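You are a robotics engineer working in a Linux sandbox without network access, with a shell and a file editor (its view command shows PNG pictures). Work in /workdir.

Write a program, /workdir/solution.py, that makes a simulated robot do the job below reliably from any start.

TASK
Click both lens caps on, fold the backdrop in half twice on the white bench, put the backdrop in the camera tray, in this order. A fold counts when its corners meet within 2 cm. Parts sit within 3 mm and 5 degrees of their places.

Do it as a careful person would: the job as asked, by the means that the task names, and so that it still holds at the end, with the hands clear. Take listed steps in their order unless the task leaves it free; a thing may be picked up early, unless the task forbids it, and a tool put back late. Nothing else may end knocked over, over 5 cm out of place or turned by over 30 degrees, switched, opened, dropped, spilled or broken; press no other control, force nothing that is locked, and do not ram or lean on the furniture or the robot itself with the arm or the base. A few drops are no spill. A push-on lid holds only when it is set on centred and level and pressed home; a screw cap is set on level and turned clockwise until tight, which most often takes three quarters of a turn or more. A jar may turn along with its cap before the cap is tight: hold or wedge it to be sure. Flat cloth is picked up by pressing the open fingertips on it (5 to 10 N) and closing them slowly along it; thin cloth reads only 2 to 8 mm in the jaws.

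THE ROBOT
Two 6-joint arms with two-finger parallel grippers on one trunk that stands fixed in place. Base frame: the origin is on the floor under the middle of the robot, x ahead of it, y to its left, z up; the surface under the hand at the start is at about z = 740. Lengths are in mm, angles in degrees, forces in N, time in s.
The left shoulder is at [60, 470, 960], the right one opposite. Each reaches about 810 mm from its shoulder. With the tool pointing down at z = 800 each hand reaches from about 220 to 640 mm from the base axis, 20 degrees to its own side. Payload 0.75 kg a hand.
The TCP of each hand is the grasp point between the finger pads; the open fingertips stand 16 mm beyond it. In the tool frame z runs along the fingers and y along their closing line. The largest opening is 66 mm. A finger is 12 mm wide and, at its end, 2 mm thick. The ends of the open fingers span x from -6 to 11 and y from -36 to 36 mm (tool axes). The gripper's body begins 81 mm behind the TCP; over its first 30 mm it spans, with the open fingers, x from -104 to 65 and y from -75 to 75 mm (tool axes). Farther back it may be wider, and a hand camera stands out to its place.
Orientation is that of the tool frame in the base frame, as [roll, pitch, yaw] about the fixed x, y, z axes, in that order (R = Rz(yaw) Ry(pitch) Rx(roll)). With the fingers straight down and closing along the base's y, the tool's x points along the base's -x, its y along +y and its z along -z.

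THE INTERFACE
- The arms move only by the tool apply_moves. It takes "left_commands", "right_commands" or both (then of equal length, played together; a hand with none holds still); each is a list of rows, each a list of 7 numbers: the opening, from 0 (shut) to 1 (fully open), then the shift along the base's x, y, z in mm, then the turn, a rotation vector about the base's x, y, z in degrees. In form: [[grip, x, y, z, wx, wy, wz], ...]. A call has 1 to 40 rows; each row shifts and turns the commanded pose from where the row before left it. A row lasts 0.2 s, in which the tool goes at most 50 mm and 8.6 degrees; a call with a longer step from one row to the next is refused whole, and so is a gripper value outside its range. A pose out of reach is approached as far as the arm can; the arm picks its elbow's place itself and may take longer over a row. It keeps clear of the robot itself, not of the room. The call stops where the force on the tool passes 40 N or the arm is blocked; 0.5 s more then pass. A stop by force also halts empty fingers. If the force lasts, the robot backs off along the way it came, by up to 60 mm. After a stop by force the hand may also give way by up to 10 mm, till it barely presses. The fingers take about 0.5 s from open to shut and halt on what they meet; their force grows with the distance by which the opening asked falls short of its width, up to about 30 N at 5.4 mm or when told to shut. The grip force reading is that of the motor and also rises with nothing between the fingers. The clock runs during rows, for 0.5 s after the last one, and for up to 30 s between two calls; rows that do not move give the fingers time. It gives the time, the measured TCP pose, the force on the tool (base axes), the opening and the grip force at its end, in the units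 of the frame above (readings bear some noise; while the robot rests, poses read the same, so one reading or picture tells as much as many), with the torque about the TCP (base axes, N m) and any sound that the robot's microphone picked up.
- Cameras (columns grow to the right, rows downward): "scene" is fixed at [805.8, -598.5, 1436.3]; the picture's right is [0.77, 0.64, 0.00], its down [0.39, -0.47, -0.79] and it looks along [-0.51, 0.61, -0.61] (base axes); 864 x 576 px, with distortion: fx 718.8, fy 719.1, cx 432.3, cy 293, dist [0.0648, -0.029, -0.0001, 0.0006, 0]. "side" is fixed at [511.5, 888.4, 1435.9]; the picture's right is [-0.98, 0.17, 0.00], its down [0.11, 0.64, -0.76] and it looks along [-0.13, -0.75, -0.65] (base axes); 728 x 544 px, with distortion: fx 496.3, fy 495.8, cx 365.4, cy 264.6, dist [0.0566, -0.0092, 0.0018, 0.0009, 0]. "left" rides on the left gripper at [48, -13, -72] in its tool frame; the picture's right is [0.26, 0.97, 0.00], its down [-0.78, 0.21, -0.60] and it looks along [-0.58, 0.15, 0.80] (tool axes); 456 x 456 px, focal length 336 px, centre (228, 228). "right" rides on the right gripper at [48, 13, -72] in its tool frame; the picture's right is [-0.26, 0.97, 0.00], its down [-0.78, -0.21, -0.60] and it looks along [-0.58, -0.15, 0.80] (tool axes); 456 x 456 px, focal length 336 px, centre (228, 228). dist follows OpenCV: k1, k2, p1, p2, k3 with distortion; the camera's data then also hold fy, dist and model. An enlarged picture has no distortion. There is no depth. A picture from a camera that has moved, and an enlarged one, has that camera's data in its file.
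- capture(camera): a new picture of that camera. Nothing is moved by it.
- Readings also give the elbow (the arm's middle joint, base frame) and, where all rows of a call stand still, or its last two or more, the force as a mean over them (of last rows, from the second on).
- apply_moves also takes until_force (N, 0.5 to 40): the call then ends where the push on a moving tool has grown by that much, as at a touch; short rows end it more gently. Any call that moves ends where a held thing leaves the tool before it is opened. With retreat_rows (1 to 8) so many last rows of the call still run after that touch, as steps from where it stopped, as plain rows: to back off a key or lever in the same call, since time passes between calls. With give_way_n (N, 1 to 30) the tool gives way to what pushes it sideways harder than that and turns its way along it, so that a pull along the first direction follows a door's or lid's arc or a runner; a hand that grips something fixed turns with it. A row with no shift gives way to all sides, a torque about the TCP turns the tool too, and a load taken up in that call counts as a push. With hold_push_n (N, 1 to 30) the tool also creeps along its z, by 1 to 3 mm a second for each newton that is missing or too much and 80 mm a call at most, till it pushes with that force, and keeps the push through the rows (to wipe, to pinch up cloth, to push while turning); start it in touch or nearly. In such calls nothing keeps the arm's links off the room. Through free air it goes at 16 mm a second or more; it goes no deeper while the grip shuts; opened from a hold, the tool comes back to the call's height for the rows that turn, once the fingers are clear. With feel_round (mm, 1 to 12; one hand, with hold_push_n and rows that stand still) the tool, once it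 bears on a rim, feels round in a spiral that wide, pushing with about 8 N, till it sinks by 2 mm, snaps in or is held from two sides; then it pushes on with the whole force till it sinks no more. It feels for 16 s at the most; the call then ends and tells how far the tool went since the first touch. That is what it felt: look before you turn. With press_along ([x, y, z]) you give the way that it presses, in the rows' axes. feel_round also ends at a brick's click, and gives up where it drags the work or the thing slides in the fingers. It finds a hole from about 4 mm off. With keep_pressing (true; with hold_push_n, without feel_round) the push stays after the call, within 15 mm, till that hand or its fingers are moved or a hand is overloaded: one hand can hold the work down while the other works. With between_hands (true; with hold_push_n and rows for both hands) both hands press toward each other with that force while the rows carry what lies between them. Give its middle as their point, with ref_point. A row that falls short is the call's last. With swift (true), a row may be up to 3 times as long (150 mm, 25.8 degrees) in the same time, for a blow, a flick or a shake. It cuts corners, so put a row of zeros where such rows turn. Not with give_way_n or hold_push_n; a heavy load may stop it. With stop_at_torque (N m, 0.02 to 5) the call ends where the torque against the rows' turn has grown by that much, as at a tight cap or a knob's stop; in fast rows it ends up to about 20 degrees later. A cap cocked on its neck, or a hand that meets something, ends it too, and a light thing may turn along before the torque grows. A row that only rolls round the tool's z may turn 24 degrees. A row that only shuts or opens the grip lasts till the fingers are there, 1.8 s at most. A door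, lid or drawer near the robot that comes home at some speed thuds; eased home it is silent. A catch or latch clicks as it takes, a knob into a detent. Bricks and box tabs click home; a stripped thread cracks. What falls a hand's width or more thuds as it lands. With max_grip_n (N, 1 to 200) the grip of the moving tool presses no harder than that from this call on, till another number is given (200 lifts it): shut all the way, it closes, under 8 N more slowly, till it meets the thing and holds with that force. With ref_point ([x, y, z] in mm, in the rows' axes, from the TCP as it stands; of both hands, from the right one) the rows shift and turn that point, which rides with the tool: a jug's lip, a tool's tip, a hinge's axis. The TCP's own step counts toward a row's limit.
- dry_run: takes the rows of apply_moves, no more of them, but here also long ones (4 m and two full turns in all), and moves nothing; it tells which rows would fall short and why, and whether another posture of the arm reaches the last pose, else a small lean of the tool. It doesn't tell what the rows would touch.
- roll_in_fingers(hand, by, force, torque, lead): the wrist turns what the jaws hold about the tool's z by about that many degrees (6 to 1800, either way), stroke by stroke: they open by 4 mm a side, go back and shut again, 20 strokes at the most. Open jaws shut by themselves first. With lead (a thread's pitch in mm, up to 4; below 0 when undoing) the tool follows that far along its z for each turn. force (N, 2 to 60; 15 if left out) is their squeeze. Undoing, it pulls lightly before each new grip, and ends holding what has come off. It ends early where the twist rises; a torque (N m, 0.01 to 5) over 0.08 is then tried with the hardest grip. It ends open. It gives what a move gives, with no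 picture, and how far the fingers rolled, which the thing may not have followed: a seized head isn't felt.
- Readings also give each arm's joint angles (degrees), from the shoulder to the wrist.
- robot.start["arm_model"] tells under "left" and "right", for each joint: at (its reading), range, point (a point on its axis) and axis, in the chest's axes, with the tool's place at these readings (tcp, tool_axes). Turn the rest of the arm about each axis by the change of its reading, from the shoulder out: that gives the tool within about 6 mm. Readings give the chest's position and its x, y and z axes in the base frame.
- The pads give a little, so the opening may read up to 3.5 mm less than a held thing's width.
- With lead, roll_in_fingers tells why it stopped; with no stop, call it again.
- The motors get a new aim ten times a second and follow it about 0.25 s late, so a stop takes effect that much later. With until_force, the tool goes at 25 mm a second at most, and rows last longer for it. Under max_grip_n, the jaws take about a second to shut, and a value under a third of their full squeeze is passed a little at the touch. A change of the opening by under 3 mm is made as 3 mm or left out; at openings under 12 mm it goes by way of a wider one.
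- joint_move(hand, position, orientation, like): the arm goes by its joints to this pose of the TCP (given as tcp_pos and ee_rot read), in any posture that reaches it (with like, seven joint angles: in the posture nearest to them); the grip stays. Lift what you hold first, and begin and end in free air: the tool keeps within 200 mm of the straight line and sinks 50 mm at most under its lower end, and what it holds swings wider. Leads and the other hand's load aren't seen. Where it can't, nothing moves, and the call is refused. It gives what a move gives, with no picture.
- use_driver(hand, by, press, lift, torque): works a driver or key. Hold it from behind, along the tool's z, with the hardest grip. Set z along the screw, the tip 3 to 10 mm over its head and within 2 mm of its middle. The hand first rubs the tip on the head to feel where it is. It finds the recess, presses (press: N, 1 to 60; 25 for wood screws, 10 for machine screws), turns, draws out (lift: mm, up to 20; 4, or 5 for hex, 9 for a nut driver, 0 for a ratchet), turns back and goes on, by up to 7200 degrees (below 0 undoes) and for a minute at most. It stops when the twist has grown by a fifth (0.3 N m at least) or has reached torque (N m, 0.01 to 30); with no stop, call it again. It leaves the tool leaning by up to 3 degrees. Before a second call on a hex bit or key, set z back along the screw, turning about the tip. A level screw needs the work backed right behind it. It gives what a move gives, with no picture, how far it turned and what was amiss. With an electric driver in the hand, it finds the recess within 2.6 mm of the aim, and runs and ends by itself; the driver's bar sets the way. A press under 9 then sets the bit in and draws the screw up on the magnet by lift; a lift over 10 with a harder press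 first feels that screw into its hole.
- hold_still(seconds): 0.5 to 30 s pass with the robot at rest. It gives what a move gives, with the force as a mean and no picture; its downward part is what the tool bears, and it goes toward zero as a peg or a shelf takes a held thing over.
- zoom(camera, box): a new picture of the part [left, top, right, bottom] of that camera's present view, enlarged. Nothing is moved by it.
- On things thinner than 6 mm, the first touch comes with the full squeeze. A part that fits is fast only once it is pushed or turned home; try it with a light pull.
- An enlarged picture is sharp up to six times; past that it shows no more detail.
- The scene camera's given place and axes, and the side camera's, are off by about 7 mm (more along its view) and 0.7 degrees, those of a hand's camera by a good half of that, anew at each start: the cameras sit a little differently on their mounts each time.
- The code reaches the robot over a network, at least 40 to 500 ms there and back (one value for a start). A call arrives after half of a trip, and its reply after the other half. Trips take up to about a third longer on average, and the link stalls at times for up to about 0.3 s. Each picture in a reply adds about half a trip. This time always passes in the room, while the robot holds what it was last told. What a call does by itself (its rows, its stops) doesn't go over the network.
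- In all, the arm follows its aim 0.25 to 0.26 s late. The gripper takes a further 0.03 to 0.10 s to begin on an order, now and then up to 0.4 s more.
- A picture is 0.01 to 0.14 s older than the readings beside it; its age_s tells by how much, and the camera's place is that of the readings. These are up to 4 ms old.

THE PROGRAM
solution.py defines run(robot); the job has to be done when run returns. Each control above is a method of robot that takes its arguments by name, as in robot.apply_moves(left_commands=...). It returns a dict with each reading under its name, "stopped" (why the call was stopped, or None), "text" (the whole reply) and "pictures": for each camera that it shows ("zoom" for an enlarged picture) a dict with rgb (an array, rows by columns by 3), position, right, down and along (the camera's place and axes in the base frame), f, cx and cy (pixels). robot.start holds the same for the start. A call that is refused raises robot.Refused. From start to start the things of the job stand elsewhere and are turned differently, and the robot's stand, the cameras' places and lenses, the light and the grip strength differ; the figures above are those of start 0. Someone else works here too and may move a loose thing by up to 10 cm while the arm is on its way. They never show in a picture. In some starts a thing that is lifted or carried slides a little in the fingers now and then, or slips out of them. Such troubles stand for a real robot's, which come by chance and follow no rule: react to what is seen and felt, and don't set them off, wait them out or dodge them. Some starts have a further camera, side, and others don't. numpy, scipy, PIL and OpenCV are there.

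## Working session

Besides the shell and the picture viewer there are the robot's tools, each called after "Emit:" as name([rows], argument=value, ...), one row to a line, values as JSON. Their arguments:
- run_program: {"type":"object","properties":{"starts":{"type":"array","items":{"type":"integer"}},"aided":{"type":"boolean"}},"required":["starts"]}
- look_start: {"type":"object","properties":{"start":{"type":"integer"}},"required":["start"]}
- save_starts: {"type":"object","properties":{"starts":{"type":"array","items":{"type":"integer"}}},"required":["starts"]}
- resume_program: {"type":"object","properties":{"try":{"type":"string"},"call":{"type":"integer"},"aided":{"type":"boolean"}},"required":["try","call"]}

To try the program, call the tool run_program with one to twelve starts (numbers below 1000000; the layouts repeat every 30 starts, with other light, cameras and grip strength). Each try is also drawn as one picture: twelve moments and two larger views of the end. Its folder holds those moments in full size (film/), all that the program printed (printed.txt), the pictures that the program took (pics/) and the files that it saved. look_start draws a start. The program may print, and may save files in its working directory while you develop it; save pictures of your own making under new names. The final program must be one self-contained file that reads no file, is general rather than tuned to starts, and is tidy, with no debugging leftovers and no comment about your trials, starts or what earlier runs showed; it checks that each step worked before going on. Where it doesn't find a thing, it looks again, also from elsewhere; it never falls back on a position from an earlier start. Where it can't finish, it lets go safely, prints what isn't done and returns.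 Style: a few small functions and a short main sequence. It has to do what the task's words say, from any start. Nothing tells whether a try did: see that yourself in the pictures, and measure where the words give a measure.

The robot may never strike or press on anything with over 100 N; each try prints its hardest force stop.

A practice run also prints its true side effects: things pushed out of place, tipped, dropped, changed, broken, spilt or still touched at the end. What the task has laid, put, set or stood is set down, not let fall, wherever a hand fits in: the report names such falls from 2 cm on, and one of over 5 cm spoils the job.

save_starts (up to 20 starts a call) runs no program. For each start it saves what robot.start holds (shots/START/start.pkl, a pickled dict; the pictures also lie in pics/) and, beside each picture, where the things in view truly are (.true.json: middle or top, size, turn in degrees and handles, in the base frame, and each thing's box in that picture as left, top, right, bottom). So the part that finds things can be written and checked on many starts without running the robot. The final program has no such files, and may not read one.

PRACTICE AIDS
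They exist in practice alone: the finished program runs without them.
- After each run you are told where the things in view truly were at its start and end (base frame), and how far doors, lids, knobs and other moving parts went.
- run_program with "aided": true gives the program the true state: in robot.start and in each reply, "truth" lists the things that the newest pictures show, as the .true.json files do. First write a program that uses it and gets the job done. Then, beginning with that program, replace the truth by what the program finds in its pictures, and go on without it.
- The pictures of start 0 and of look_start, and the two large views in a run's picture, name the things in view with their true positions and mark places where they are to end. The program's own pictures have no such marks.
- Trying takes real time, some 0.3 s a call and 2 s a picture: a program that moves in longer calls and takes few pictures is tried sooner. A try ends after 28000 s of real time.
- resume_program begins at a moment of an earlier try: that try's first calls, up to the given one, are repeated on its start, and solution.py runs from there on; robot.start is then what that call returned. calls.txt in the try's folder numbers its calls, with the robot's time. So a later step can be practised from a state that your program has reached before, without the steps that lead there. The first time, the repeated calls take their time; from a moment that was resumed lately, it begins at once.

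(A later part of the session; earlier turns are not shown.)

View /workdir/dev/m_scene_0.png

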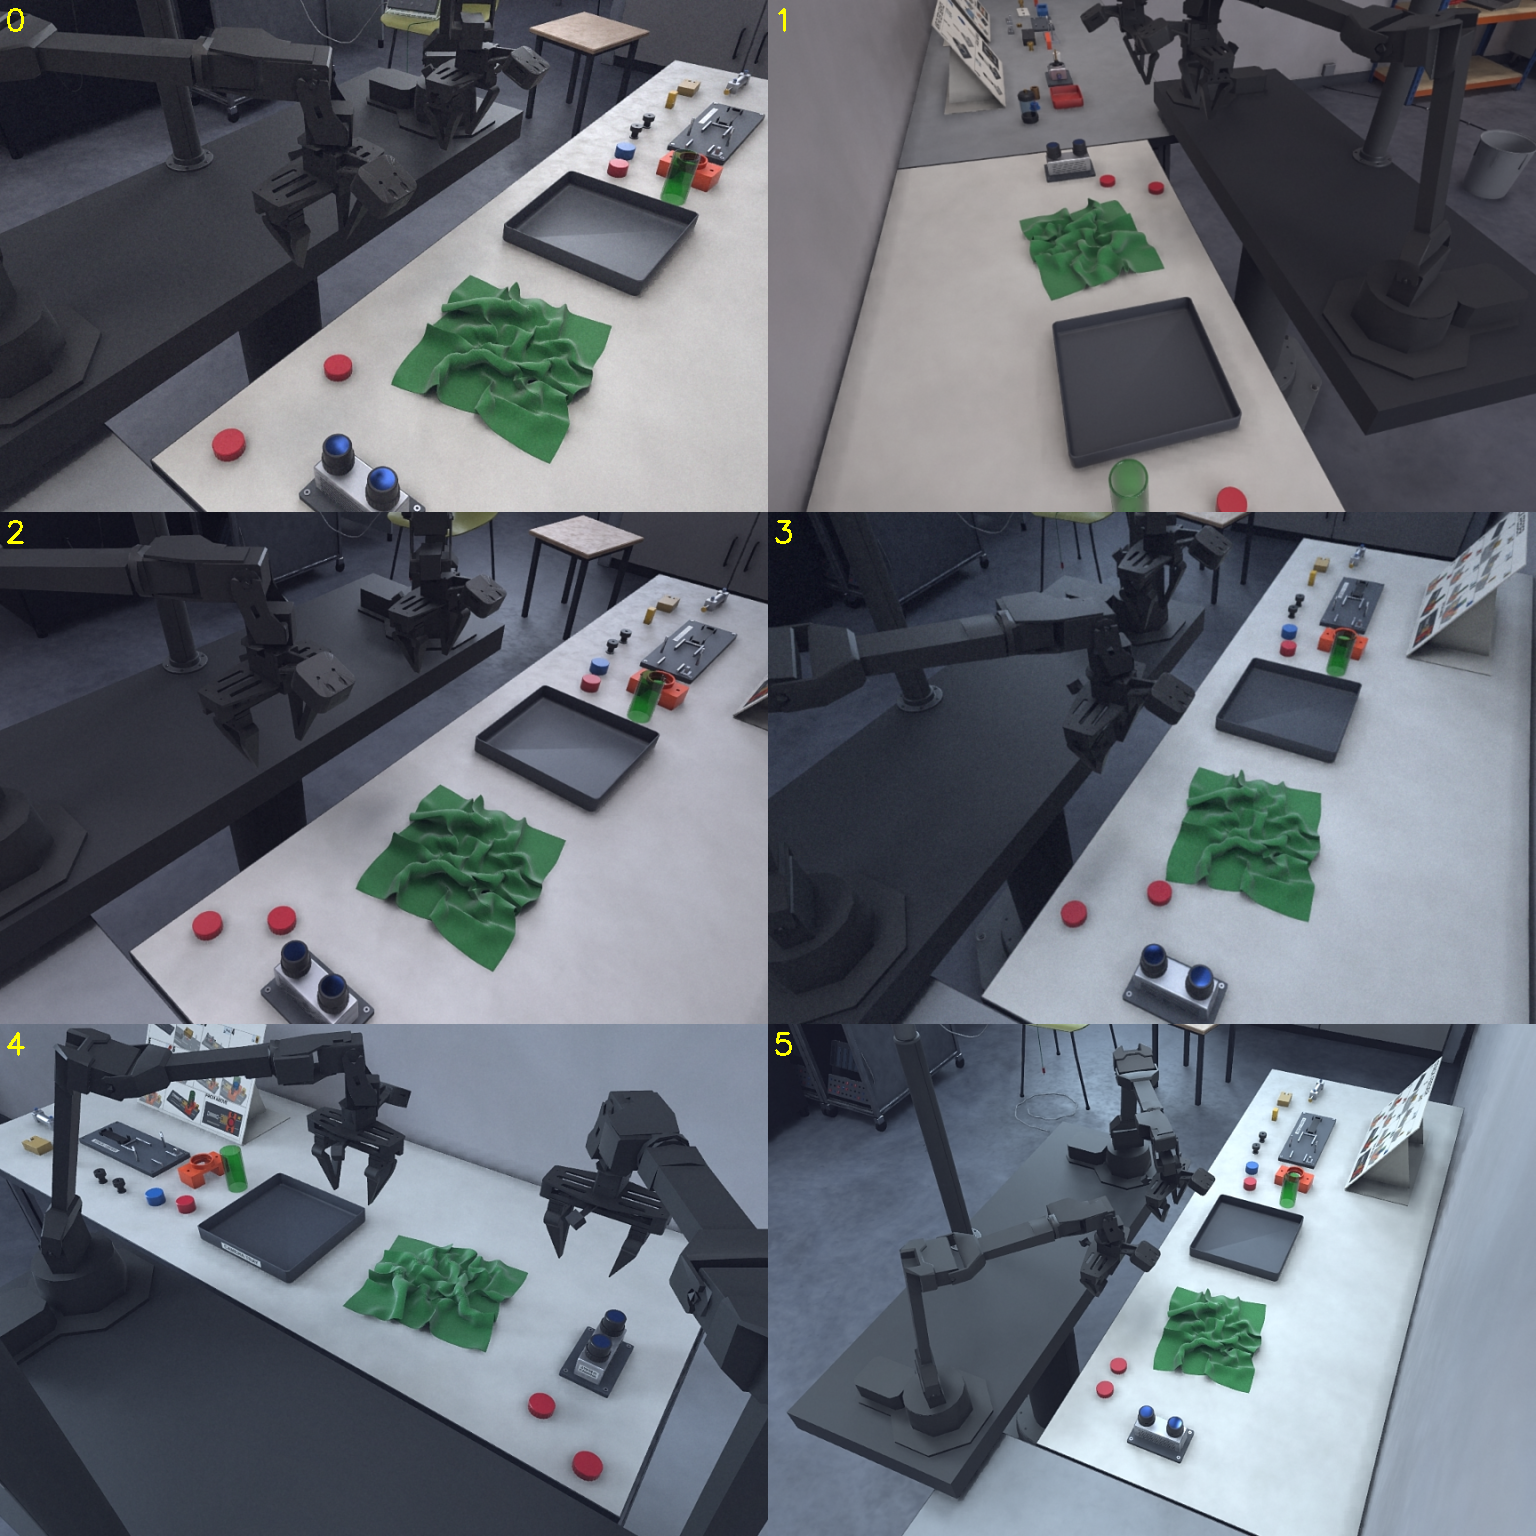

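View /workdir/dev/m_scene_6.png

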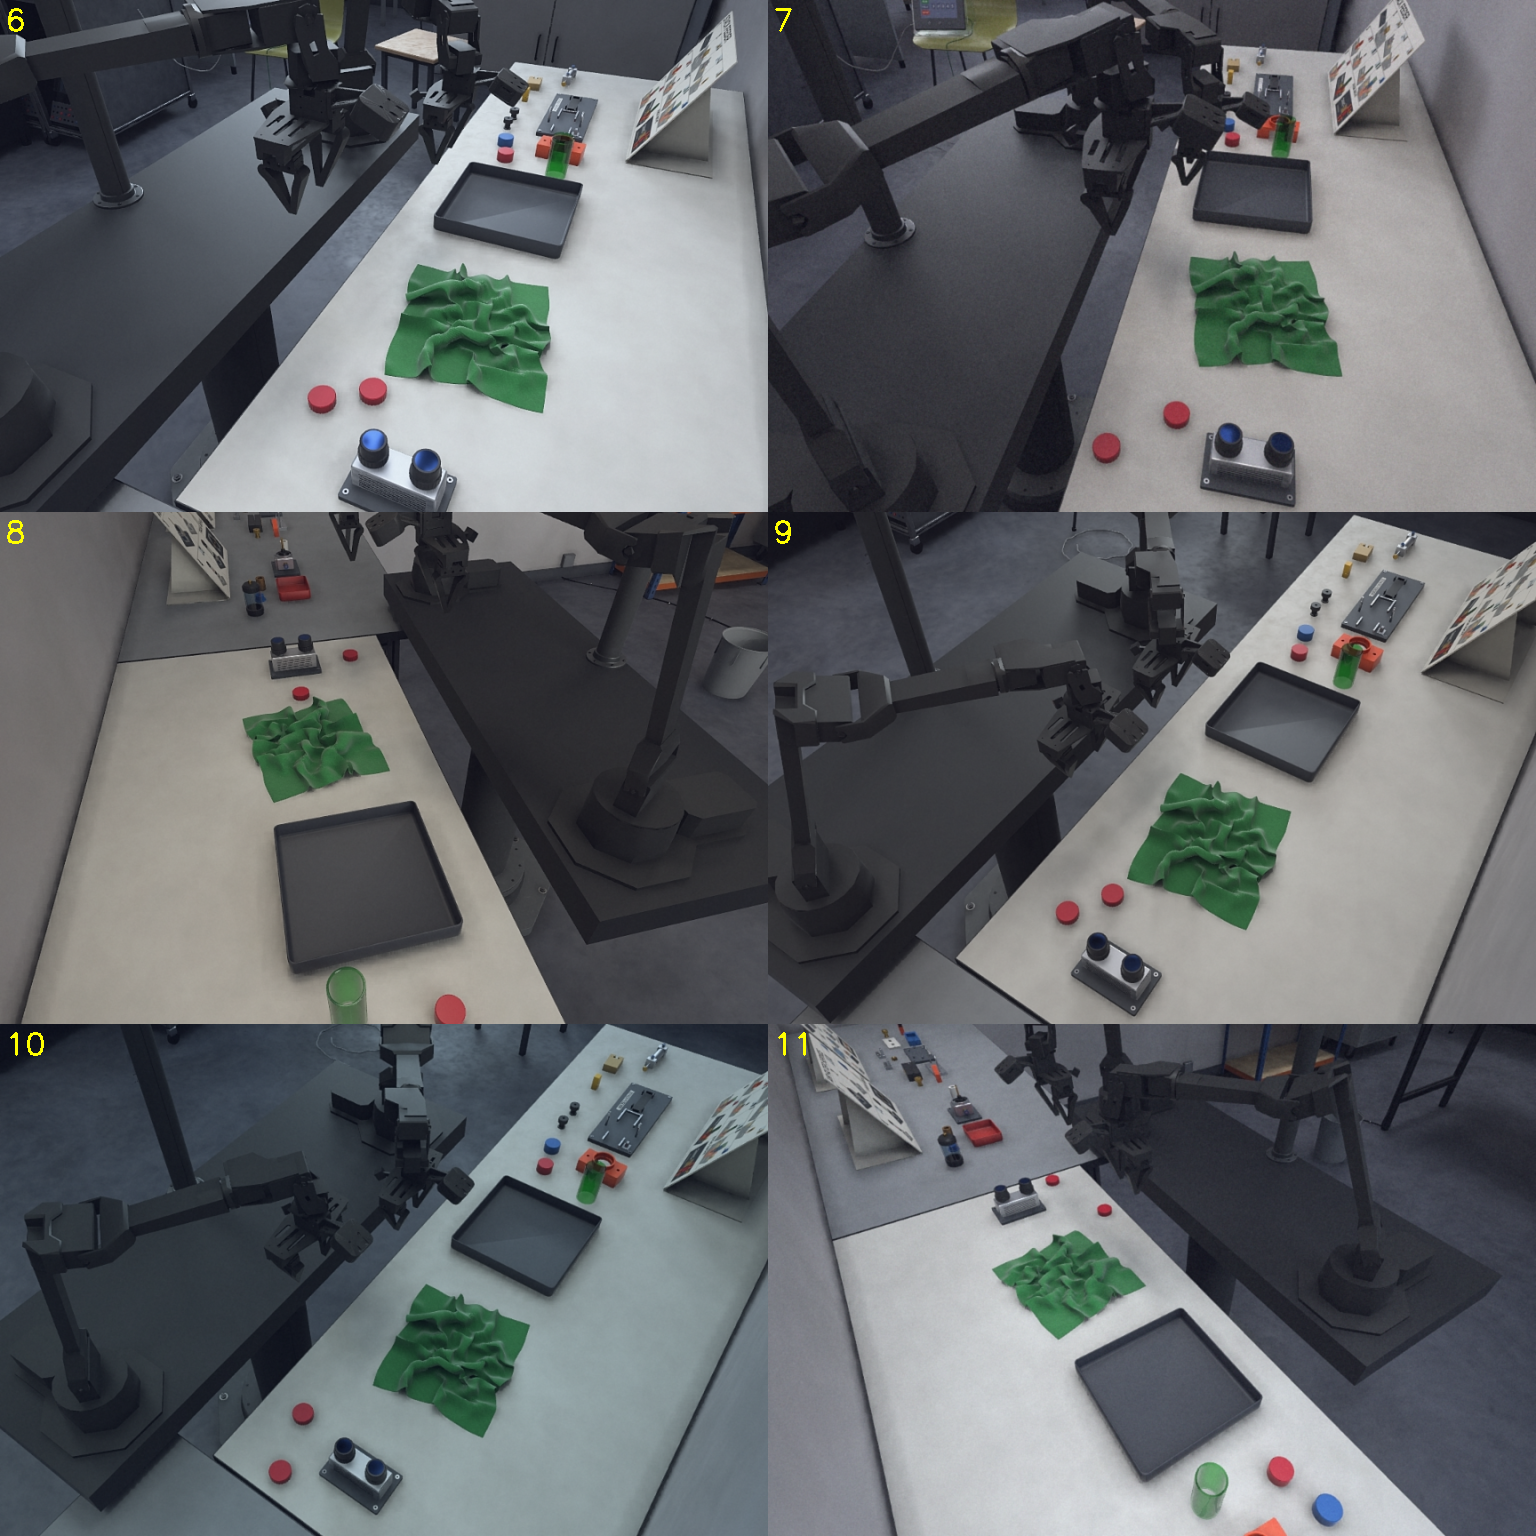

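```bash
cd /workdir; cat > solution.py <<'E'
import numpy as np, os, time, sys, pickle
def run(robot):
    print(os.getcwd(), os.listdir('.'), os.path.exists('/workdir/dev'), sys.version)
    print([m for m in dir(robot) if not m.startswith('_')])
    print(robot.start.get('truth'))
    r=robot.zoom(camera='scene',box=[330,470,490,576]); print(r['text']); print({k:(v.shape if k=='rgb' else v) for k,v in r['pictures']['zoom'].items()})
    r=robot.zoom(camera='right',box=[120,130,270,290]); print(r['text']); print({k:(v.shape if k=='rgb' else v) for k,v in r['pictures']['zoom'].items()})
    r=robot.zoom(camera='scene',box=[0,0,864,576]); print({k:(v.shape if k=='rgb' else v) for k,v in r['pictures']['zoom'].items()})
    r=robot.apply_moves(right_commands=[[1,6,-10,-14,0,0,0]]*10); print(r['text'], list(r), list(r['pictures']))
    r=robot.hold_still(seconds=1); print(r['text'], list(r['pictures']))
    r=robot.capture(camera='right'); print(r['text'], r.get('truth'))
    r=robot.dry_run(right_commands=[[1,300,200,-50,0,0,0]]); print(r['text'], list(r))
    r=robot.apply_moves(right_commands=[[0,0,0,0,0,0,0]]*3, left_commands=[[0,0,0,0,0,0,0]]*3); print(r['text'], list(r['pictures']))
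    r=robot.capture(camera='right')
    r=robot.capture(camera='left')
E
```

```text
(no output)
```

Emit:
run_program(starts=[0], aided=true)

```text
start 0: the program ran to its end; ended at 9 s after 10 calls; force stops 0; side effects: none; picture: runs/003_start0/film.png
truly, at the start (base frame, mm): lens cap middle [328.0, -154.0, 747.0], turned -96.0 degrees; lens cap middle [311.0, -340.0, 747.0], turned -103.0 degrees; backdrop middle [495.0, 29.0, 751.0], its own corners [[350.0, 154.0, 741.0], [403.0, -125.0, 741.0], [639.0, -96.0, 741.0], [592.0, 188.0, 741.0]], 53% lying open; white bench top [595.0, 470.0, 740.0], turned -90.0 degrees; backdrop tray top [465.0, 405.0, 744.0], turned -90.0 degrees; camera tray middle [465.0, 405.0, 757.0], turned -90.0 degrees
truly, at the end (base frame, mm): lens cap middle [328.0, -154.0, 747.0], turned -96.0 degrees; lens cap middle [311.0, -340.0, 747.0], turned -103.0 degrees; backdrop middle [495.0, 29.0, 751.0], its own corners [[350.0, 154.0, 741.0], [403.0, -125.0, 741.0], [639.0, -96.0, 741.0], [592.0, 188.0, 741.0]], 53% lying open; white bench top [595.0, 470.0, 740.0], turned -90.0 degrees; backdrop tray top [465.0, 405.0, 744.0], turned -90.0 degrees; filter bowl middle [575.0, -630.0, 790.0], turned -90.0 degrees; camera tray middle [465.0, 405.0, 757.0], turned -90.0 degrees
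-1.6, 0.6, 3.1]
right_mean force: [-0.73, 0.18, 3.0]
right_moment: [-0.13, 0.15, 0.01]
right_width: 66.1
right_grasp_force: 0.0
right_joint angles: [25.3, 17.2, 0.0, 102.1, -0.1, 60.9, 25.2]
right_elbow: [192.0, -407.9, 1229.0]
chest position: [-0.0, -0.0, 960.1]
chest axes: [[1.0, 0.0, 0.0], [0.0, 1.0, 0.0], [0.0, 0.0, 1.0]] []
taken [{'name': 'lens cap', 'centre': [328.0, -154.0, 747.0], 'size': [41.0, 41.0, 15.0], 'yaw': -96.0, 'tilt': 0, 'foot_top_z': [740.0, 755.0]}, {'name': 'lens cap', 'centre': [311.0, -340.0, 747.0], 'size': [41.0, 41.0, 15.0], 'yaw': -103.0, 'tilt': 0, 'foot_top_z': [740.0, 755.0]}, {'name': 'backdrop', 'centre': [495.0, 29.0, 751.0], 'corners': [[592.0, 188.0, 741.0], [350.0, 154.0, 741.0], [403.0, -125.0, 741.0], [639.0, -96.0, 741.0]], 'top_z': 785.0, 'own_corners': [[350.0, 154.0, 741.0], [403.0, -125.0, 741.0], [639.0, -96.0, 741.0], [592.0, 188.0, 741.0]], 'lies_open': 0.53}, {'name': 'white bench', 'top': [595.0, 470.0, 740.0], 'size': [1750.0, 680.0], 'yaw': -90.0}, {'name': 'backdrop tray', 'top': [465.0, 405.0, 744.0], 'size': [254.0, 254.0], 'yaw': -90.0}, {'name': 'filter bowl', 'centre': [575.0, -630.0, 790.0], 'size': [53.0, 53.0, 100.0], 'yaw': -90.0, 'tilt': 0, 'foot_top_z': [740.0, 840.0]}, {'name': 'camera tray', 'centre': [465.0, 405.0, 757.0], 'size': [260.0, 260.0, 35.0], 'yaw': -90.0, 'tilt': 0, 'foot_top_z': [740.0, 775.0]}]
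right hand would fall short: row 1 (row 1: joint 2 at its end (1 is at the shoulder); short by 167.0 mm and 0.0 degrees; no clear posture reaches the last pose from here) ['stopped', 'text', 'right hand would fall short', 'truth', 'pictures']
t: 7.7
left_tcp_pos: [327.4, 135.8, 1011.5]
left_ee_rot: [179.3, -0.4, 179.9]
left_force: [-0.9, 1.1, -0.6]
left_mean force: [-0.21, 0.17, -0.12]
left_moment: [-0.19, -0.09, 0.0]
left_width: 0.0
left_grasp_force: 23.5
left_joint angles: [51.3, 14.3, 0.0, 80.4, 0.0, 86.1, 51.2]
left_elbow: [141.9, 367.0, 1235.9]
right_tcp_pos: [427.7, -296.5, 882.2]
right_ee_rot: [-179.9, -0.1, -179.9]
right_force: [0.4, -0.1, 2.6]
right_mean force: [0.05, 0.66, 3.1]
right_moment: [-0.19, 0.16, 0.03]
right_width: 0.0
right_grasp_force: 23.6
right_joint angles: [25.2, 17.2, 0.0, 102.1, 0.0, 60.8, 25.1]
right_elbow: [192.0, -407.9, 1229.0]
left joints allow a turn about the tool's z of: [220.0, -120.0]
right joints allow a turn about the tool's z of: [150.0, -200.0]
chest position: [-0.0, -0.0, 960.1]
chest axes: [[1.0, 0.0, 0.0], [0.0, 1.0, 0.0], [0.0, 0.0, 1.0]] []
```

```bash
cd /workdir; ls; ls -R tries 2>/dev/null | head -60
```

```text
dev
pics
runs
shots
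solution.py
start0
```

```bash
cd /workdir/runs/003_start0; ls . pics film; cat calls.txt; head -c 5000 printed.txt
```

```text
.:
calls.txt
film
film.png
pics
printed.txt
solution.py

film:
00_0s.png
01_0s.png
02_0s.png
03_5s.png
04_5s.png
05_5s.png
06_5s.png
07_5s.png
08_5s.png
09_9s.png
10_9s.png
11_9s.png

pics:
000_left.json
000_left.png
000_right.json
000_right.png
000_scene.json
000_scene.png
000_side.json
000_side.png
001_zoom.json
001_zoom.png
002_zoom.json
002_zoom.png
003_zoom.json
003_zoom.png
007_right.json
007_right.png
010_right.json
010_right.png
011_left.json
011_left.png
1 0.2 s zoom
2 0.6 s zoom
3 0.9 s zoom
4 3.7 s apply_moves
5 5.5 s hold_still
6 5.7 s capture
7 6.0 s dry_run
8 7.7 s apply_moves
9 8.0 s capture
10 8.3 s capture
/workdir/runs/003_start0 ['.link', 'solution.py', 'printed.txt', 'pics'] True 3.13.15 (main, Aug  5 2026, 12:25:43) [GCC 15.3.0]
['Refused', 'start']
[{'name': 'lens cap', 'centre': [328.0, -154.0, 747.0], 'size': [41.0, 41.0, 15.0], 'yaw': -96.0, 'tilt': 0, 'foot_top_z': [740.0, 755.0]}, {'name': 'lens cap', 'centre': [311.0, -340.0, 747.0], 'size': [41.0, 41.0, 15.0], 'yaw': -103.0, 'tilt': 0, 'foot_top_z': [740.0, 755.0]}, {'name': 'backdrop', 'centre': [495.0, 29.0, 751.0], 'corners': [[592.0, 188.0, 741.0], [350.0, 154.0, 741.0], [403.0, -125.0, 741.0], [639.0, -96.0, 741.0]], 'top_z': 785.0, 'own_corners': [[350.0, 154.0, 741.0], [403.0, -125.0, 741.0], [639.0, -96.0, 741.0], [592.0, 188.0, 741.0]], 'lies_open': 0.53}, {'name': 'white bench', 'top': [595.0, 470.0, 740.0], 'size': [1750.0, 680.0], 'yaw': -90.0}, {'name': 'backdrop tray', 'top': [465.0, 405.0, 744.0], 'size': [254.0, 254.0], 'yaw': -90.0}, {'name': 'camera tray', 'centre': [465.0, 405.0, 757.0], 'size': [260.0, 260.0, 35.0], 'yaw': -90.0, 'tilt': 0, 'foot_top_z':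 [740.0, 775.0]}]
5.43 times; it has an f, cx and cy of its own
{'position': array([ 805.8, -598.5, 1436.3]), 'right': array([0.7651, 0.644 , 0.    ]), 'down': array([ 0.3932, -0.4671, -0.792 ]), 'along': array([-0.51  ,  0.6059, -0.6105]), 'f': 3899.5, 'cx': 552.2, 'cy': -950.2, 'age_s': 0.041, 'rgb': (576, 864, 3)}
2.85 times; it has an f, cx and cy of its own
{'position': array([ 321.7, -183.6, 1088.4]), 'right': array([ 0.2551,  0.9669, -0.0105]), 'down': array([ 0.7806, -0.1995,  0.5924]), 'along': array([ 0.5706, -0.1593, -0.8057]), 'f': 958.0, 'cx': 322.1, 'cy': 279.3, 'age_s': 0.049, 'rgb': (456, 456, 3)}
{'position': array([ 805.8, -598.5, 1436.3]), 'right': array([0.7651, 0.644 , 0.    ]), 'down': array([ 0.3932, -0.4671, -0.792 ]), 'along': array([-0.51  ,  0.6059, -0.6105]), 'f': 725.9, 'cx': 432.6, 'cy': 292.8, 'age_s': 0.029, 'rgb': (576, 864, 3)}
t: 3.7
left_tcp_pos: [327.2, 136.0, 1011.4]
left_ee_rot: [179.3, -0.5, 179.9]
left_force: [-2.0, 2.8, -2.1]
left_moment: [-0.15, -0.11, -0.01]
left_width: 66.1
left_grasp_force: 0.0
left_joint angles: [51.3, 14.3, 0.0, 80.4, 0.0, 86.1, 51.2]
left_elbow: [141.9, 367.0, 1235.9]
right_tcp_pos: [428.4, -295.9, 884.0]
right_ee_rot: [-179.9, 0.1, -179.9]
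right_force: [0.8, 0.2, 3.3]
right_moment: [-0.17, 0.19, 0.03]
right_width: 66.1
right_grasp_force: 0.1
right_joint angles: [25.4, 17.1, 0.0, 101.9, -0.1, 61.0, 25.2]
right_elbow: [191.0, -407.9, 1229.1]
right joints allow a turn about the tool's z of: [150.0, -200.0]
chest position: [-0.0, -0.0, 960.1]
chest axes: [[1.0, 0.0, 0.0], [0.0, 1.0, 0.0], [0.0, 0.0, 1.0]] ['stopped', 'text', 't', 'left_tcp_pos', 'left_ee_rot', 'left_force', 'left_moment', 'left_width', 'left_grasp_force', 'left_joint angles', 'left_elbow', 'right_tcp_pos', 'right_ee_rot', 'right_force', 'right_moment', 'right_width', 'right_grasp_force', 'right_joint angles', 'right_elbow', "right joints allow a turn about the tool's z of", 'chest position', 'chest axes', 'truth', 'pictures'] []
t: 5.5
left_tcp_pos: [327.2, 136.0, 1011.5]
left_ee_rot: [179.3, -0.5, 179.9]
left_force: [-1.5, 1.9, -1.6]
left_mean force: [-2.04, 2.3, -1.46]
left_moment: [-0.18, -0.09, -0.03]
left_width: 66.1
left_grasp_force: 0.1
left_joint angles: [51.3, 14.3, 0.0, 80.4, 0.0, 86.2, 51.2]
left_elbow: [141.9, 367.0, 1235.9]
right_tcp_pos: [427.9, -296.4, 882.7]
right_ee_rot: [-179.9, 0.0, -179.9]
right_force: [-1.6, 0.6, 3.1]
right_mean force: [-0.73, 0.18, 3.0]
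right_moment: [-0.13, 0.15, 0.01]
right_width: 66.1
right_grasp_force: 0.0
right_joint angles: [25.3, 17.2, 0.0, 102.1, -0.1, 60.9, 25.2]
right_elbow: [192.0, -407.9, 1229.0]
chest position: [-0.0, -0.0, 960.1]
chest axes: [[1.0, 0.0, 0.0], [0.0, 1.0, 0.0], [0.0, 0.0, 1.0]] []
taken [{'name': 'lens cap', 'centre': [328.0, -154.0, 747.0], 'size': [41.0, 41.0, 15.0], 'yaw': -96.0, 'tilt': 0, 'foot_top_z': [740.0, 755.0]}, {'name': 'lens cap', 'centre': [311.0, -340.0, 747.0], 'size': [41.0, 41.0, 15.0], 'yaw': -103.0, 'tilt': 0, 'foot_top_z': [740.0, 755.0]}, {'name': 'backdrop', 'centre': [495.0, 29.0, 751.0], 'corners': [[592.0, 188.0, 741.0], [350.0, 154.0, 741.0], [403.0, -125.0, 741.0], [639.0, -96.0, 741.0]], 'top_z': 785.0, 'own_corners': [[350.0, 154.0, 741.0], [403.0, -125.0, 741.0], [639.0, -96.0, 741.0], [592.0, 188.0, 741.0]], 'lies_open': 0.53}, {'name': 'white bench', 'top': [595.0, 470.0, 740.0], 'size': [1750.0, 680.0], 'yaw': -90.0}, {'name': 'backdrop tray', 'top': [465.0, 405.0, 744.0], 'size': [254.0, 254.0], 'yaw': -90.0}, {'name': 'filter bowl', 'centre': [575.0, -630.0, 790.0], 'size': [53.0, 53.0, 100.0], 'yaw': -90.0, 'tilt': 0, 'foot_top_z': [740.0, 840.0]}, {'name': 'camera tray', 'centre': [465.0, 405.0, 757.0], 'size': [260.0, 260.0, 35.0], 'yaw': -90.0, 'tilt': 0, 'foot_top_z': [740.0, 775.0]}]
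right hand would fall short: row 1 (row 1: joint 2 at its end (1 is at the shoulder); short by 167.0 mm and 0.0 degrees; no clear posture reaches the last pose 
```

```bash
cd /workdir; cat > dev/mo.py <<'E'
#!/usr/bin/env python3
"""mo.py out cols height files... : montage"""
import sys,cv2,numpy as np,os
def mont(files,cols,h,out,labels=True):
    ims=[]
    for f in files:
        im=cv2.imread(f) if isinstance(f,str) else f
        s=h/im.shape[0]; im=cv2.resize(im,(int(im.shape[1]*s),h),interpolation=cv2.INTER_AREA if s<1 else cv2.INTER_CUBIC)
        if labels and isinstance(f,str): cv2.putText(im,os.path.basename(f)[:-4],(3,14),0,.5,(0,255,255),1)
        ims.append(im)
    rows=[np.hstack(ims[i:i+cols]) for i in range(0,len(ims),cols)]
    w=max(r.shape[1] for r in rows)
    cv2.imwrite(out,np.vstack([np.pad(r,((0,0),(0,w-r.shape[1]),(0,0))) for r in rows]))
if __name__=='__main__':
    mont(sys.argv[4:],int(sys.argv[2]),int(sys.argv[3]),sys.argv[1])
E
chmod +x dev/mo.py; cd runs/003_start0/pics; ../../../dev/mo.py /workdir/dev/o.png 3 456 001_zoom.png 002_zoom.png 007_right.png 010_right.png 011_left.png
```

```text
(no output)
```

View /workdir/dev/o.png

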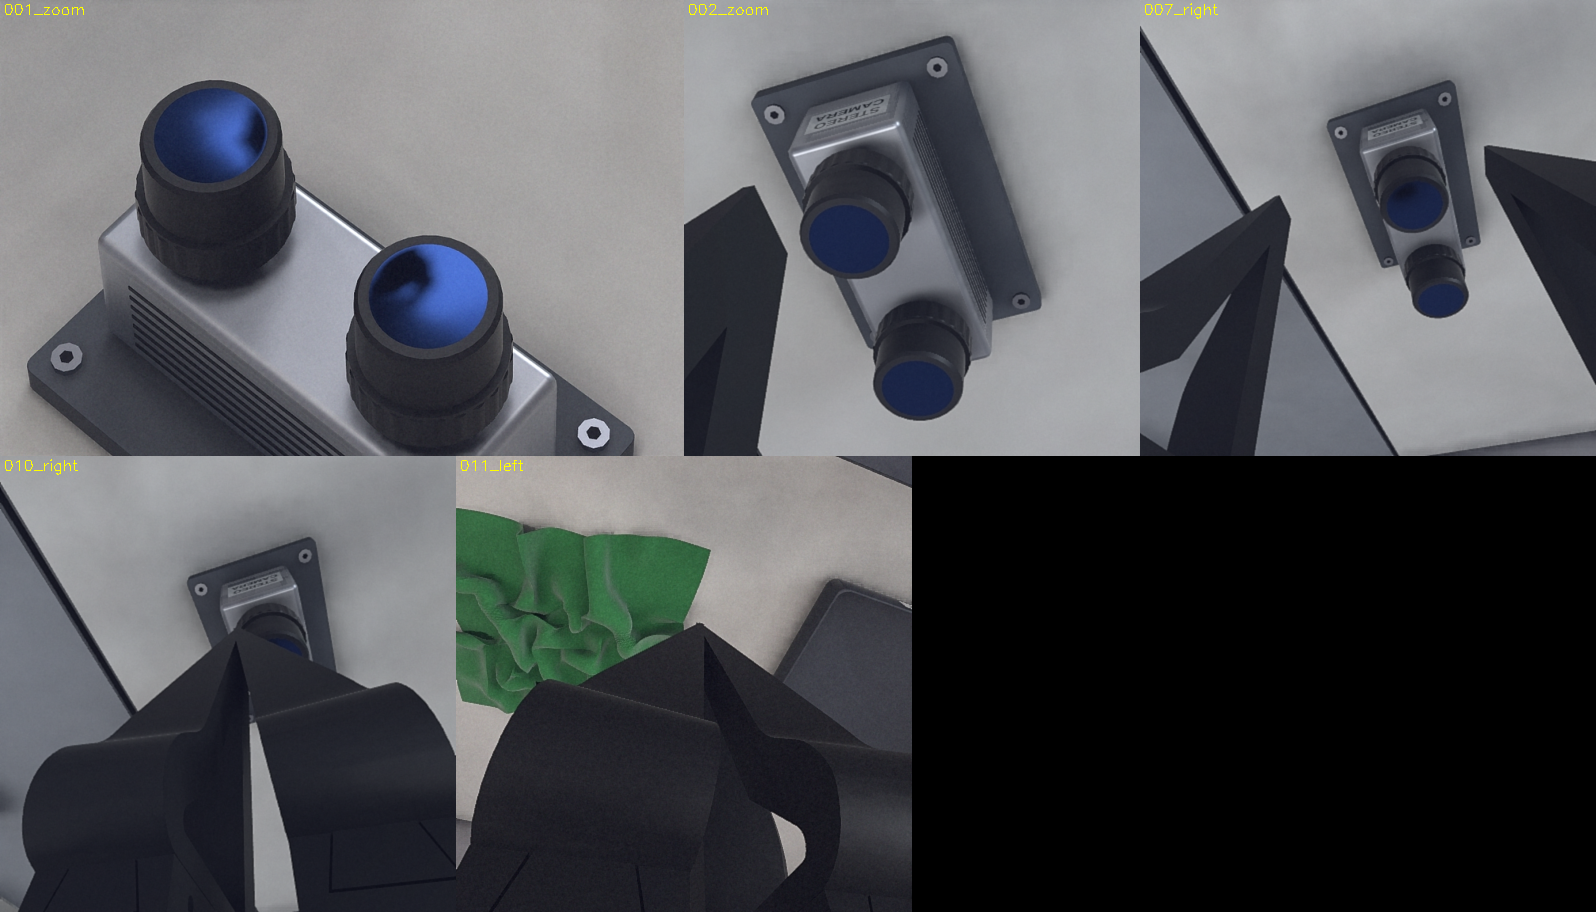

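```bash
cd /workdir; cat > dev/ms.py <<'E'
import pickle,sys,cv2,numpy as np
sys.path.insert(0,'/workdir/dev')
from mo import mont
def load(i): return pickle.load(open(f'/workdir/shots/{i}/start.pkl','rb'))
ims=[]
for i in range(0,30):
    im=load(i)['pictures']['right']['rgb'][:,:,::-1].copy(); cv2.putText(im,str(i),(5,30),0,1,(0,255,255),2); ims.append(im)
mont(ims,6,256,'dev/o.png')
ims=[]
for i in range(12,30):
    im=load(i)['pictures']['scene']['rgb'][:,:,::-1].copy(); cv2.putText(im,str(i),(5,30),0,1,(0,255,255),2); ims.append(im)
mont(ims,4,256,'dev/o2.png')
E
python3 dev/ms.py
```

```text
(no output)
```

View /workdir/dev/o.png

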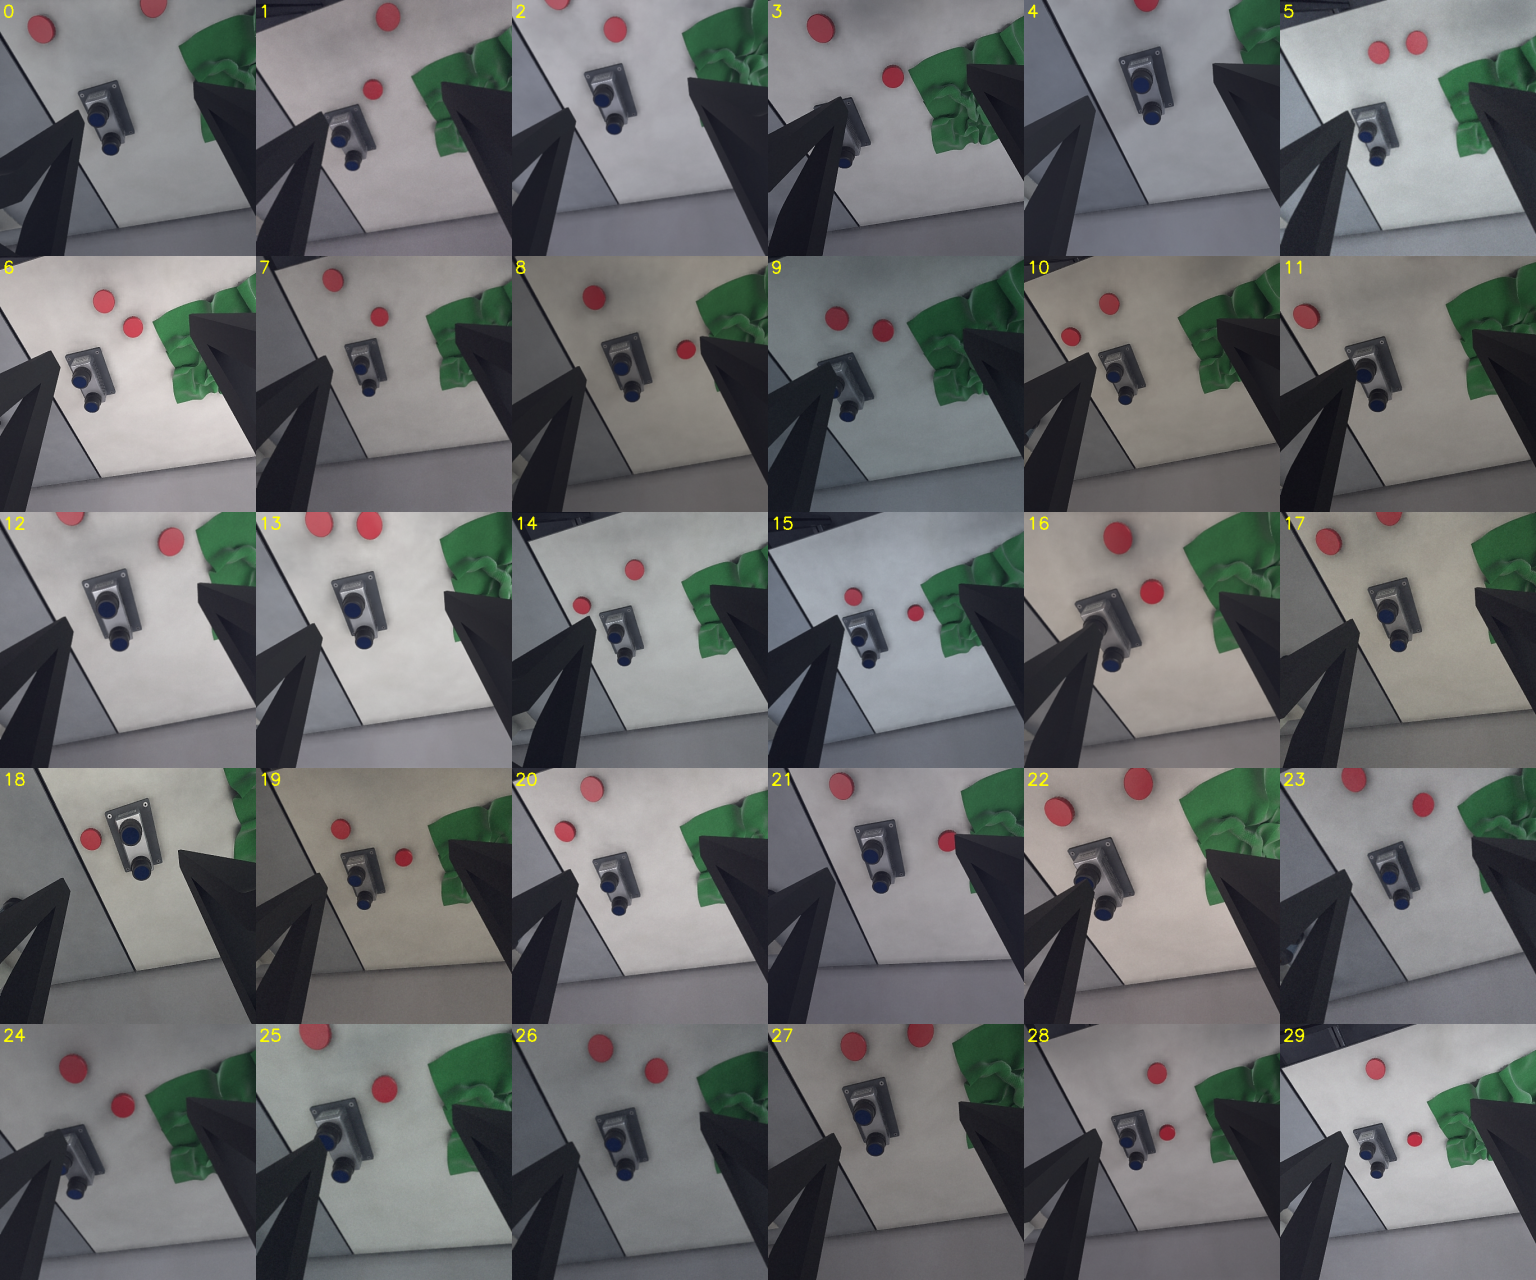

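View /workdir/dev/o2.png

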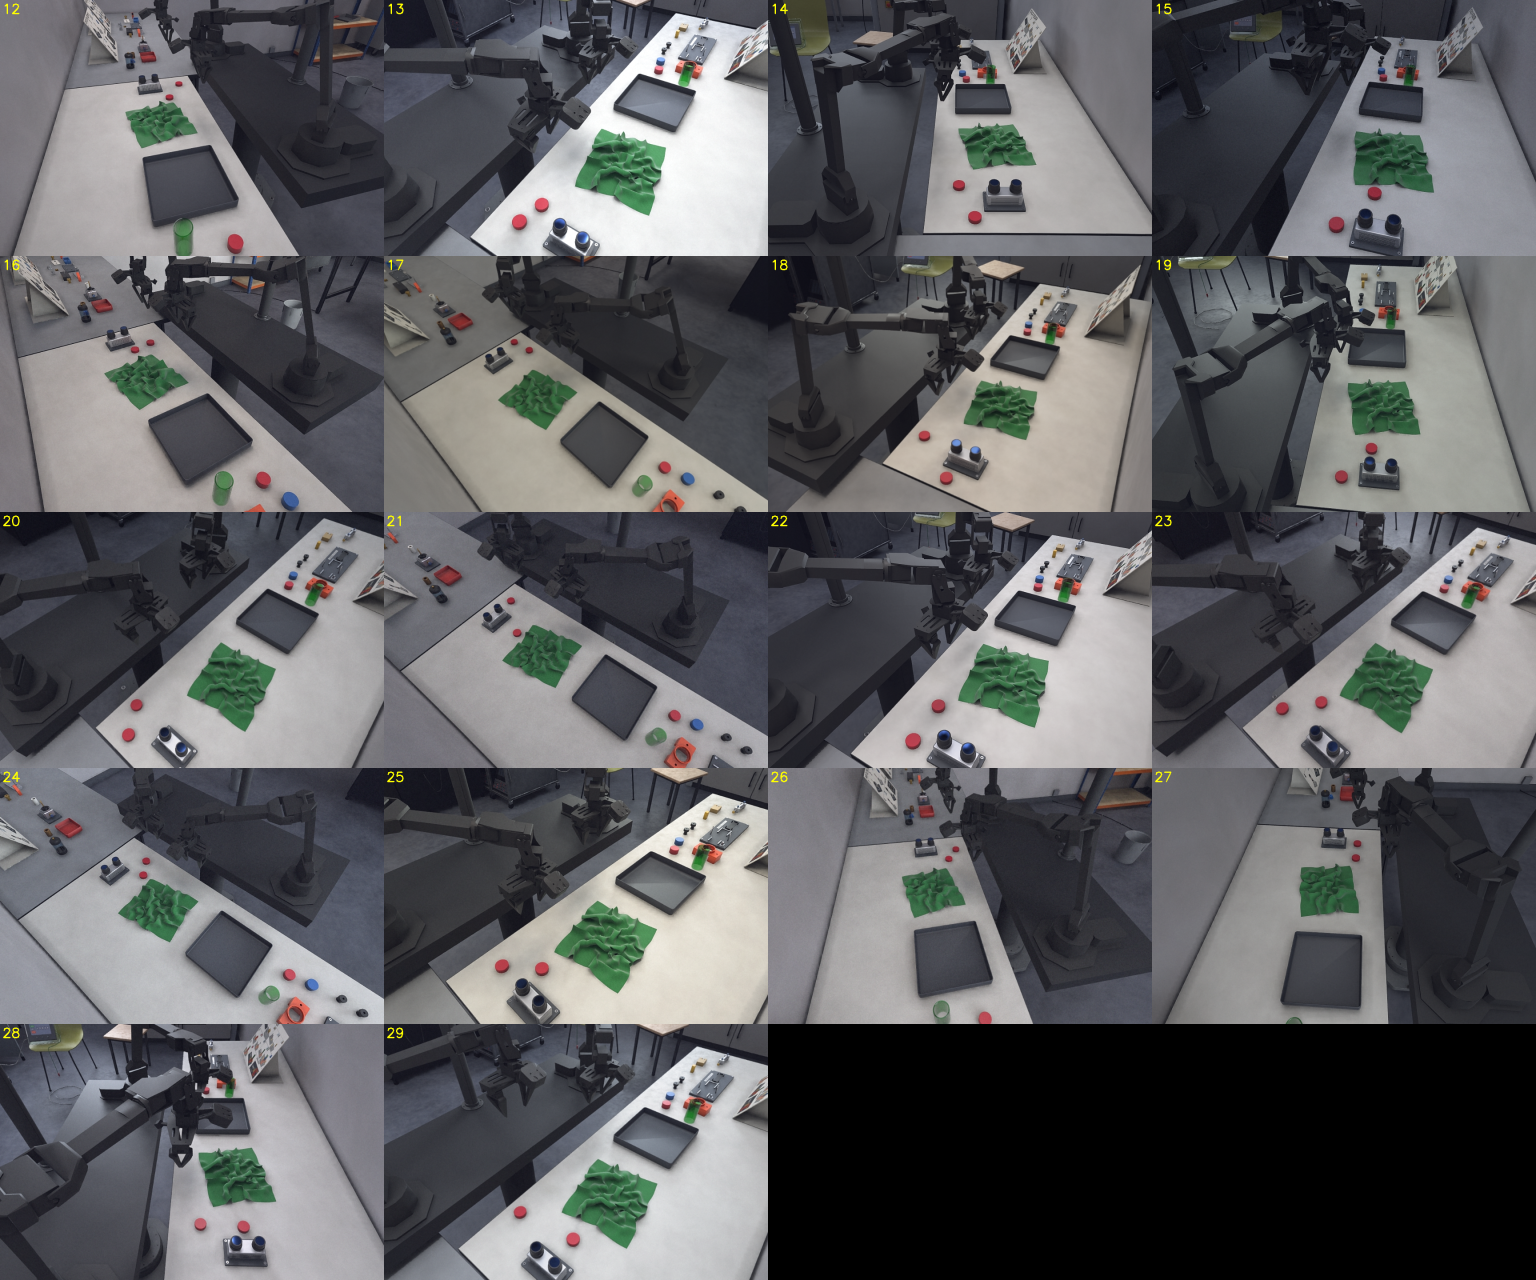

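```bash
cd /workdir
cat > dev/lib0.py <<'E'
import numpy as np, cv2, pickle, time
from scipy.spatial.transform import Rotation as Rot
SIDES=('left','right')
def unit(v): v=np.asarray(v,float); return v/np.linalg.norm(v)
def rot(v): return Rot.from_rotvec(v,degrees=True).as_matrix()
def rotvec(R): return Rot.from_matrix(R).as_rotvec(degrees=True)
def down(yaw=0,lean=0):
    return rot([0,0,yaw])@rot([0,-lean,0])@np.diag([-1.,1,-1])
class Bot:
    def __init__(s,robot):
        s.robot=robot; s.r=robot.start; s.log=[]
        s.cmd={h:s.pose(h) for h in SIDES}
        s.grip={h:(1.0 if s.r[h+'_width']>60 else 0.0) for h in SIDES}
    def pose(s,h):
        return np.array(s.r[h+'_tcp_pos'],float), Rot.from_euler('xyz',s.r[h+'_ee_rot'],degrees=True).as_matrix()
    def show(s,tag,hs=SIDES):
        r=s.r
        for h in hs:
            p,R=s.pose(h)
            print(f"{r['t']:6.1f} {tag:10s} {h[0]} p{p.round(1)} d{(p-s.cmd[h][0]).round(1)} r{rotvec(R@s.cmd[h][1].T).round(1)} F{r[h+'_force']} w{r[h+'_width']} g{r[h+'_grasp_force']}", r['stopped'] or '')
    def extra(s):
        return [l for l in s.r['text'].split('\n') if not l.startswith(('t:','left_','right_','chest','left joints','right joints'))]
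    def rows(s,rows,**kw):
        s.r=s.robot.apply_moves(**{h+'_commands':[[float(x) for x in row] for row in v] for h,v in rows.items()},**kw)
        for h,v in rows.items():
            p,R=s.cmd[h]
            for row in v: p=p+np.array(row[1:4]); R=rot(row[4:7])@R
            s.cmd[h]=(p,R); s.grip[h]=v[-1][0]
            if s.r['stopped']: s.cmd[h]=s.pose(h)
        e=s.extra()
        if e: print('   ',e)
    def path(s,ways,step=30,turn=7,tail=0,**kw):
        """ways: hand -> list of (p,R,grip)"""
        rows={h:[] for h in ways}; cur={h:s.cmd[h]+(s.grip[h],) for h in ways}
        for k in range(len(next(iter(ways.values())))):
            d={}
            for h in ways:
                p,R,g=ways[h][k]; p=cur[h][0] if p is None else np.asarray(p,float); R=cur[h][1] if R is None else R; g=cur[h][2] if g is None else g
                d[h]=(p-cur[h][0],rotvec(R@cur[h][1].T),g); cur[h]=(p,R,g)
            n=int(max(1,*[np.ceil(max(np.linalg.norm(v[0])/step,np.linalg.norm(v[1])/turn)) for v in d.values()]))
            for h,(dp,dr,g) in d.items(): rows[h]+=[[g,*(dp/n),*(dr/n)]]*n
        for h in rows: rows[h]+=[[cur[h][2],0,0,0,0,0,0]]*tail
        n=len(rows[h])
        for i in range(0,n,40):
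            s.rows({h:v[i:i+40] for h,v in rows.items()},**kw)
            if s.r['stopped']: break
    def go(s,tag='',step=30,tail=0,kw={},**t):
        s.path({h:[tuple(v)+(None,)*(3-len(v))] for h,v in t.items()},step,tail=tail,**kw)
        if tag: s.show(tag,list(t))
    def cloth(s,tag=''):
        for th in s.r.get('truth',[]):
            if th['name']=='backdrop':
                c=np.array(th['own_corners']); print('   cloth',tag,c.astype(int).tolist(),'open',th['lies_open'],'top',th['top_z'],'sides',np.linalg.norm(c-np.roll(c,1,0),axis=1).round(), {k:v for k,v in th.items() if k not in('name','own_corners','corners','lies_open','top_z','box','centre')}); return c
    def cap(s,cam):
        r=s.robot.capture(camera=cam)
        if 'truth' in r: s.r['truth']=r['truth']
        return r['pictures'][cam]
    def zoom(s,cam,box):
        return s.robot.zoom(camera=cam,box=[int(b) for b in box])['pictures']['zoom']
def project(pic,P):
    P=np.atleast_2d(P)-pic['position']; q=P@np.array([pic['right'],pic['down'],pic['along']]).T
    return q[:,:2]/q[:,2:]*pic['f']+[pic['cx'],pic['cy']]
E
cat > solution.py <<'E'
import sys; sys.path.insert(0,'/workdir/dev')
from lib0 import *
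def run(robot):
    t0=time.time()
    b=Bot(robot); c=b.cloth()
    def look(tag,pts):
        for h in SIDES: b.cap(h)
        pic=b.cap('scene'); u=project(pic,pts); m=u.mean(0); w=max(75,np.ptp(u[:,0])/2+60,1.5*(np.ptp(u[:,1])/2+40))
        b.zoom('scene',[max(0,m[0]-w),max(0,m[1]-w/1.5),min(864,m[0]+w),min(576,m[1]+w/1.5)])
        b.cloth(tag); print('real',time.time()-t0)
    L=c[0]+[22,-16,0]; R=c[1]+[16,22,0]
    RL,RR=down(0),down(0)
    b.go('over',left=(L+[0,0,60],RL,.5),right=(R+[0,0,60],RR,.5))
    b.go('same',left=(None,),right=(None,))
    look('over',[L,R])
    b.go('low',left=(L+[0,0,24],),right=(R+[0,0,24],),step=10)
    for h in SIDES:
        b.rows({h:[[.5,0,0,0,0,0,0]]*8},hold_push_n=7); b.show('push',[h])
        b.cap(h)
        b.rows({h:[[g,0,0,0,0,0,0] for g in np.linspace(.45,0,10)]+[[0]*7]*2},hold_push_n=7); b.show('pinch',[h])
        b.cmd[h]=b.pose(h)
        b.rows({h:[[0]*7]*2}); b.show('still',[h])
    look('pinched',[L,R])
    b.go('up',left=(L+[0,0,80],),right=(R+[0,0,80],),step=15)
    look('up',[L,R])
    b.go('high',left=([400,165,1130],down(0,45)),right=([400,-165,1130],down(0,45)),step=25)
    look('high',[[400,165,1130],[400,-165,1130],[400,0,740]])
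    b.go('wide',left=([400,180,1130],),right=([400,-180,1130],),step=5)
    look('wide',[[400,165,1130],[400,-165,1130],[400,0,740]])
E
```

```text
(no output)
```

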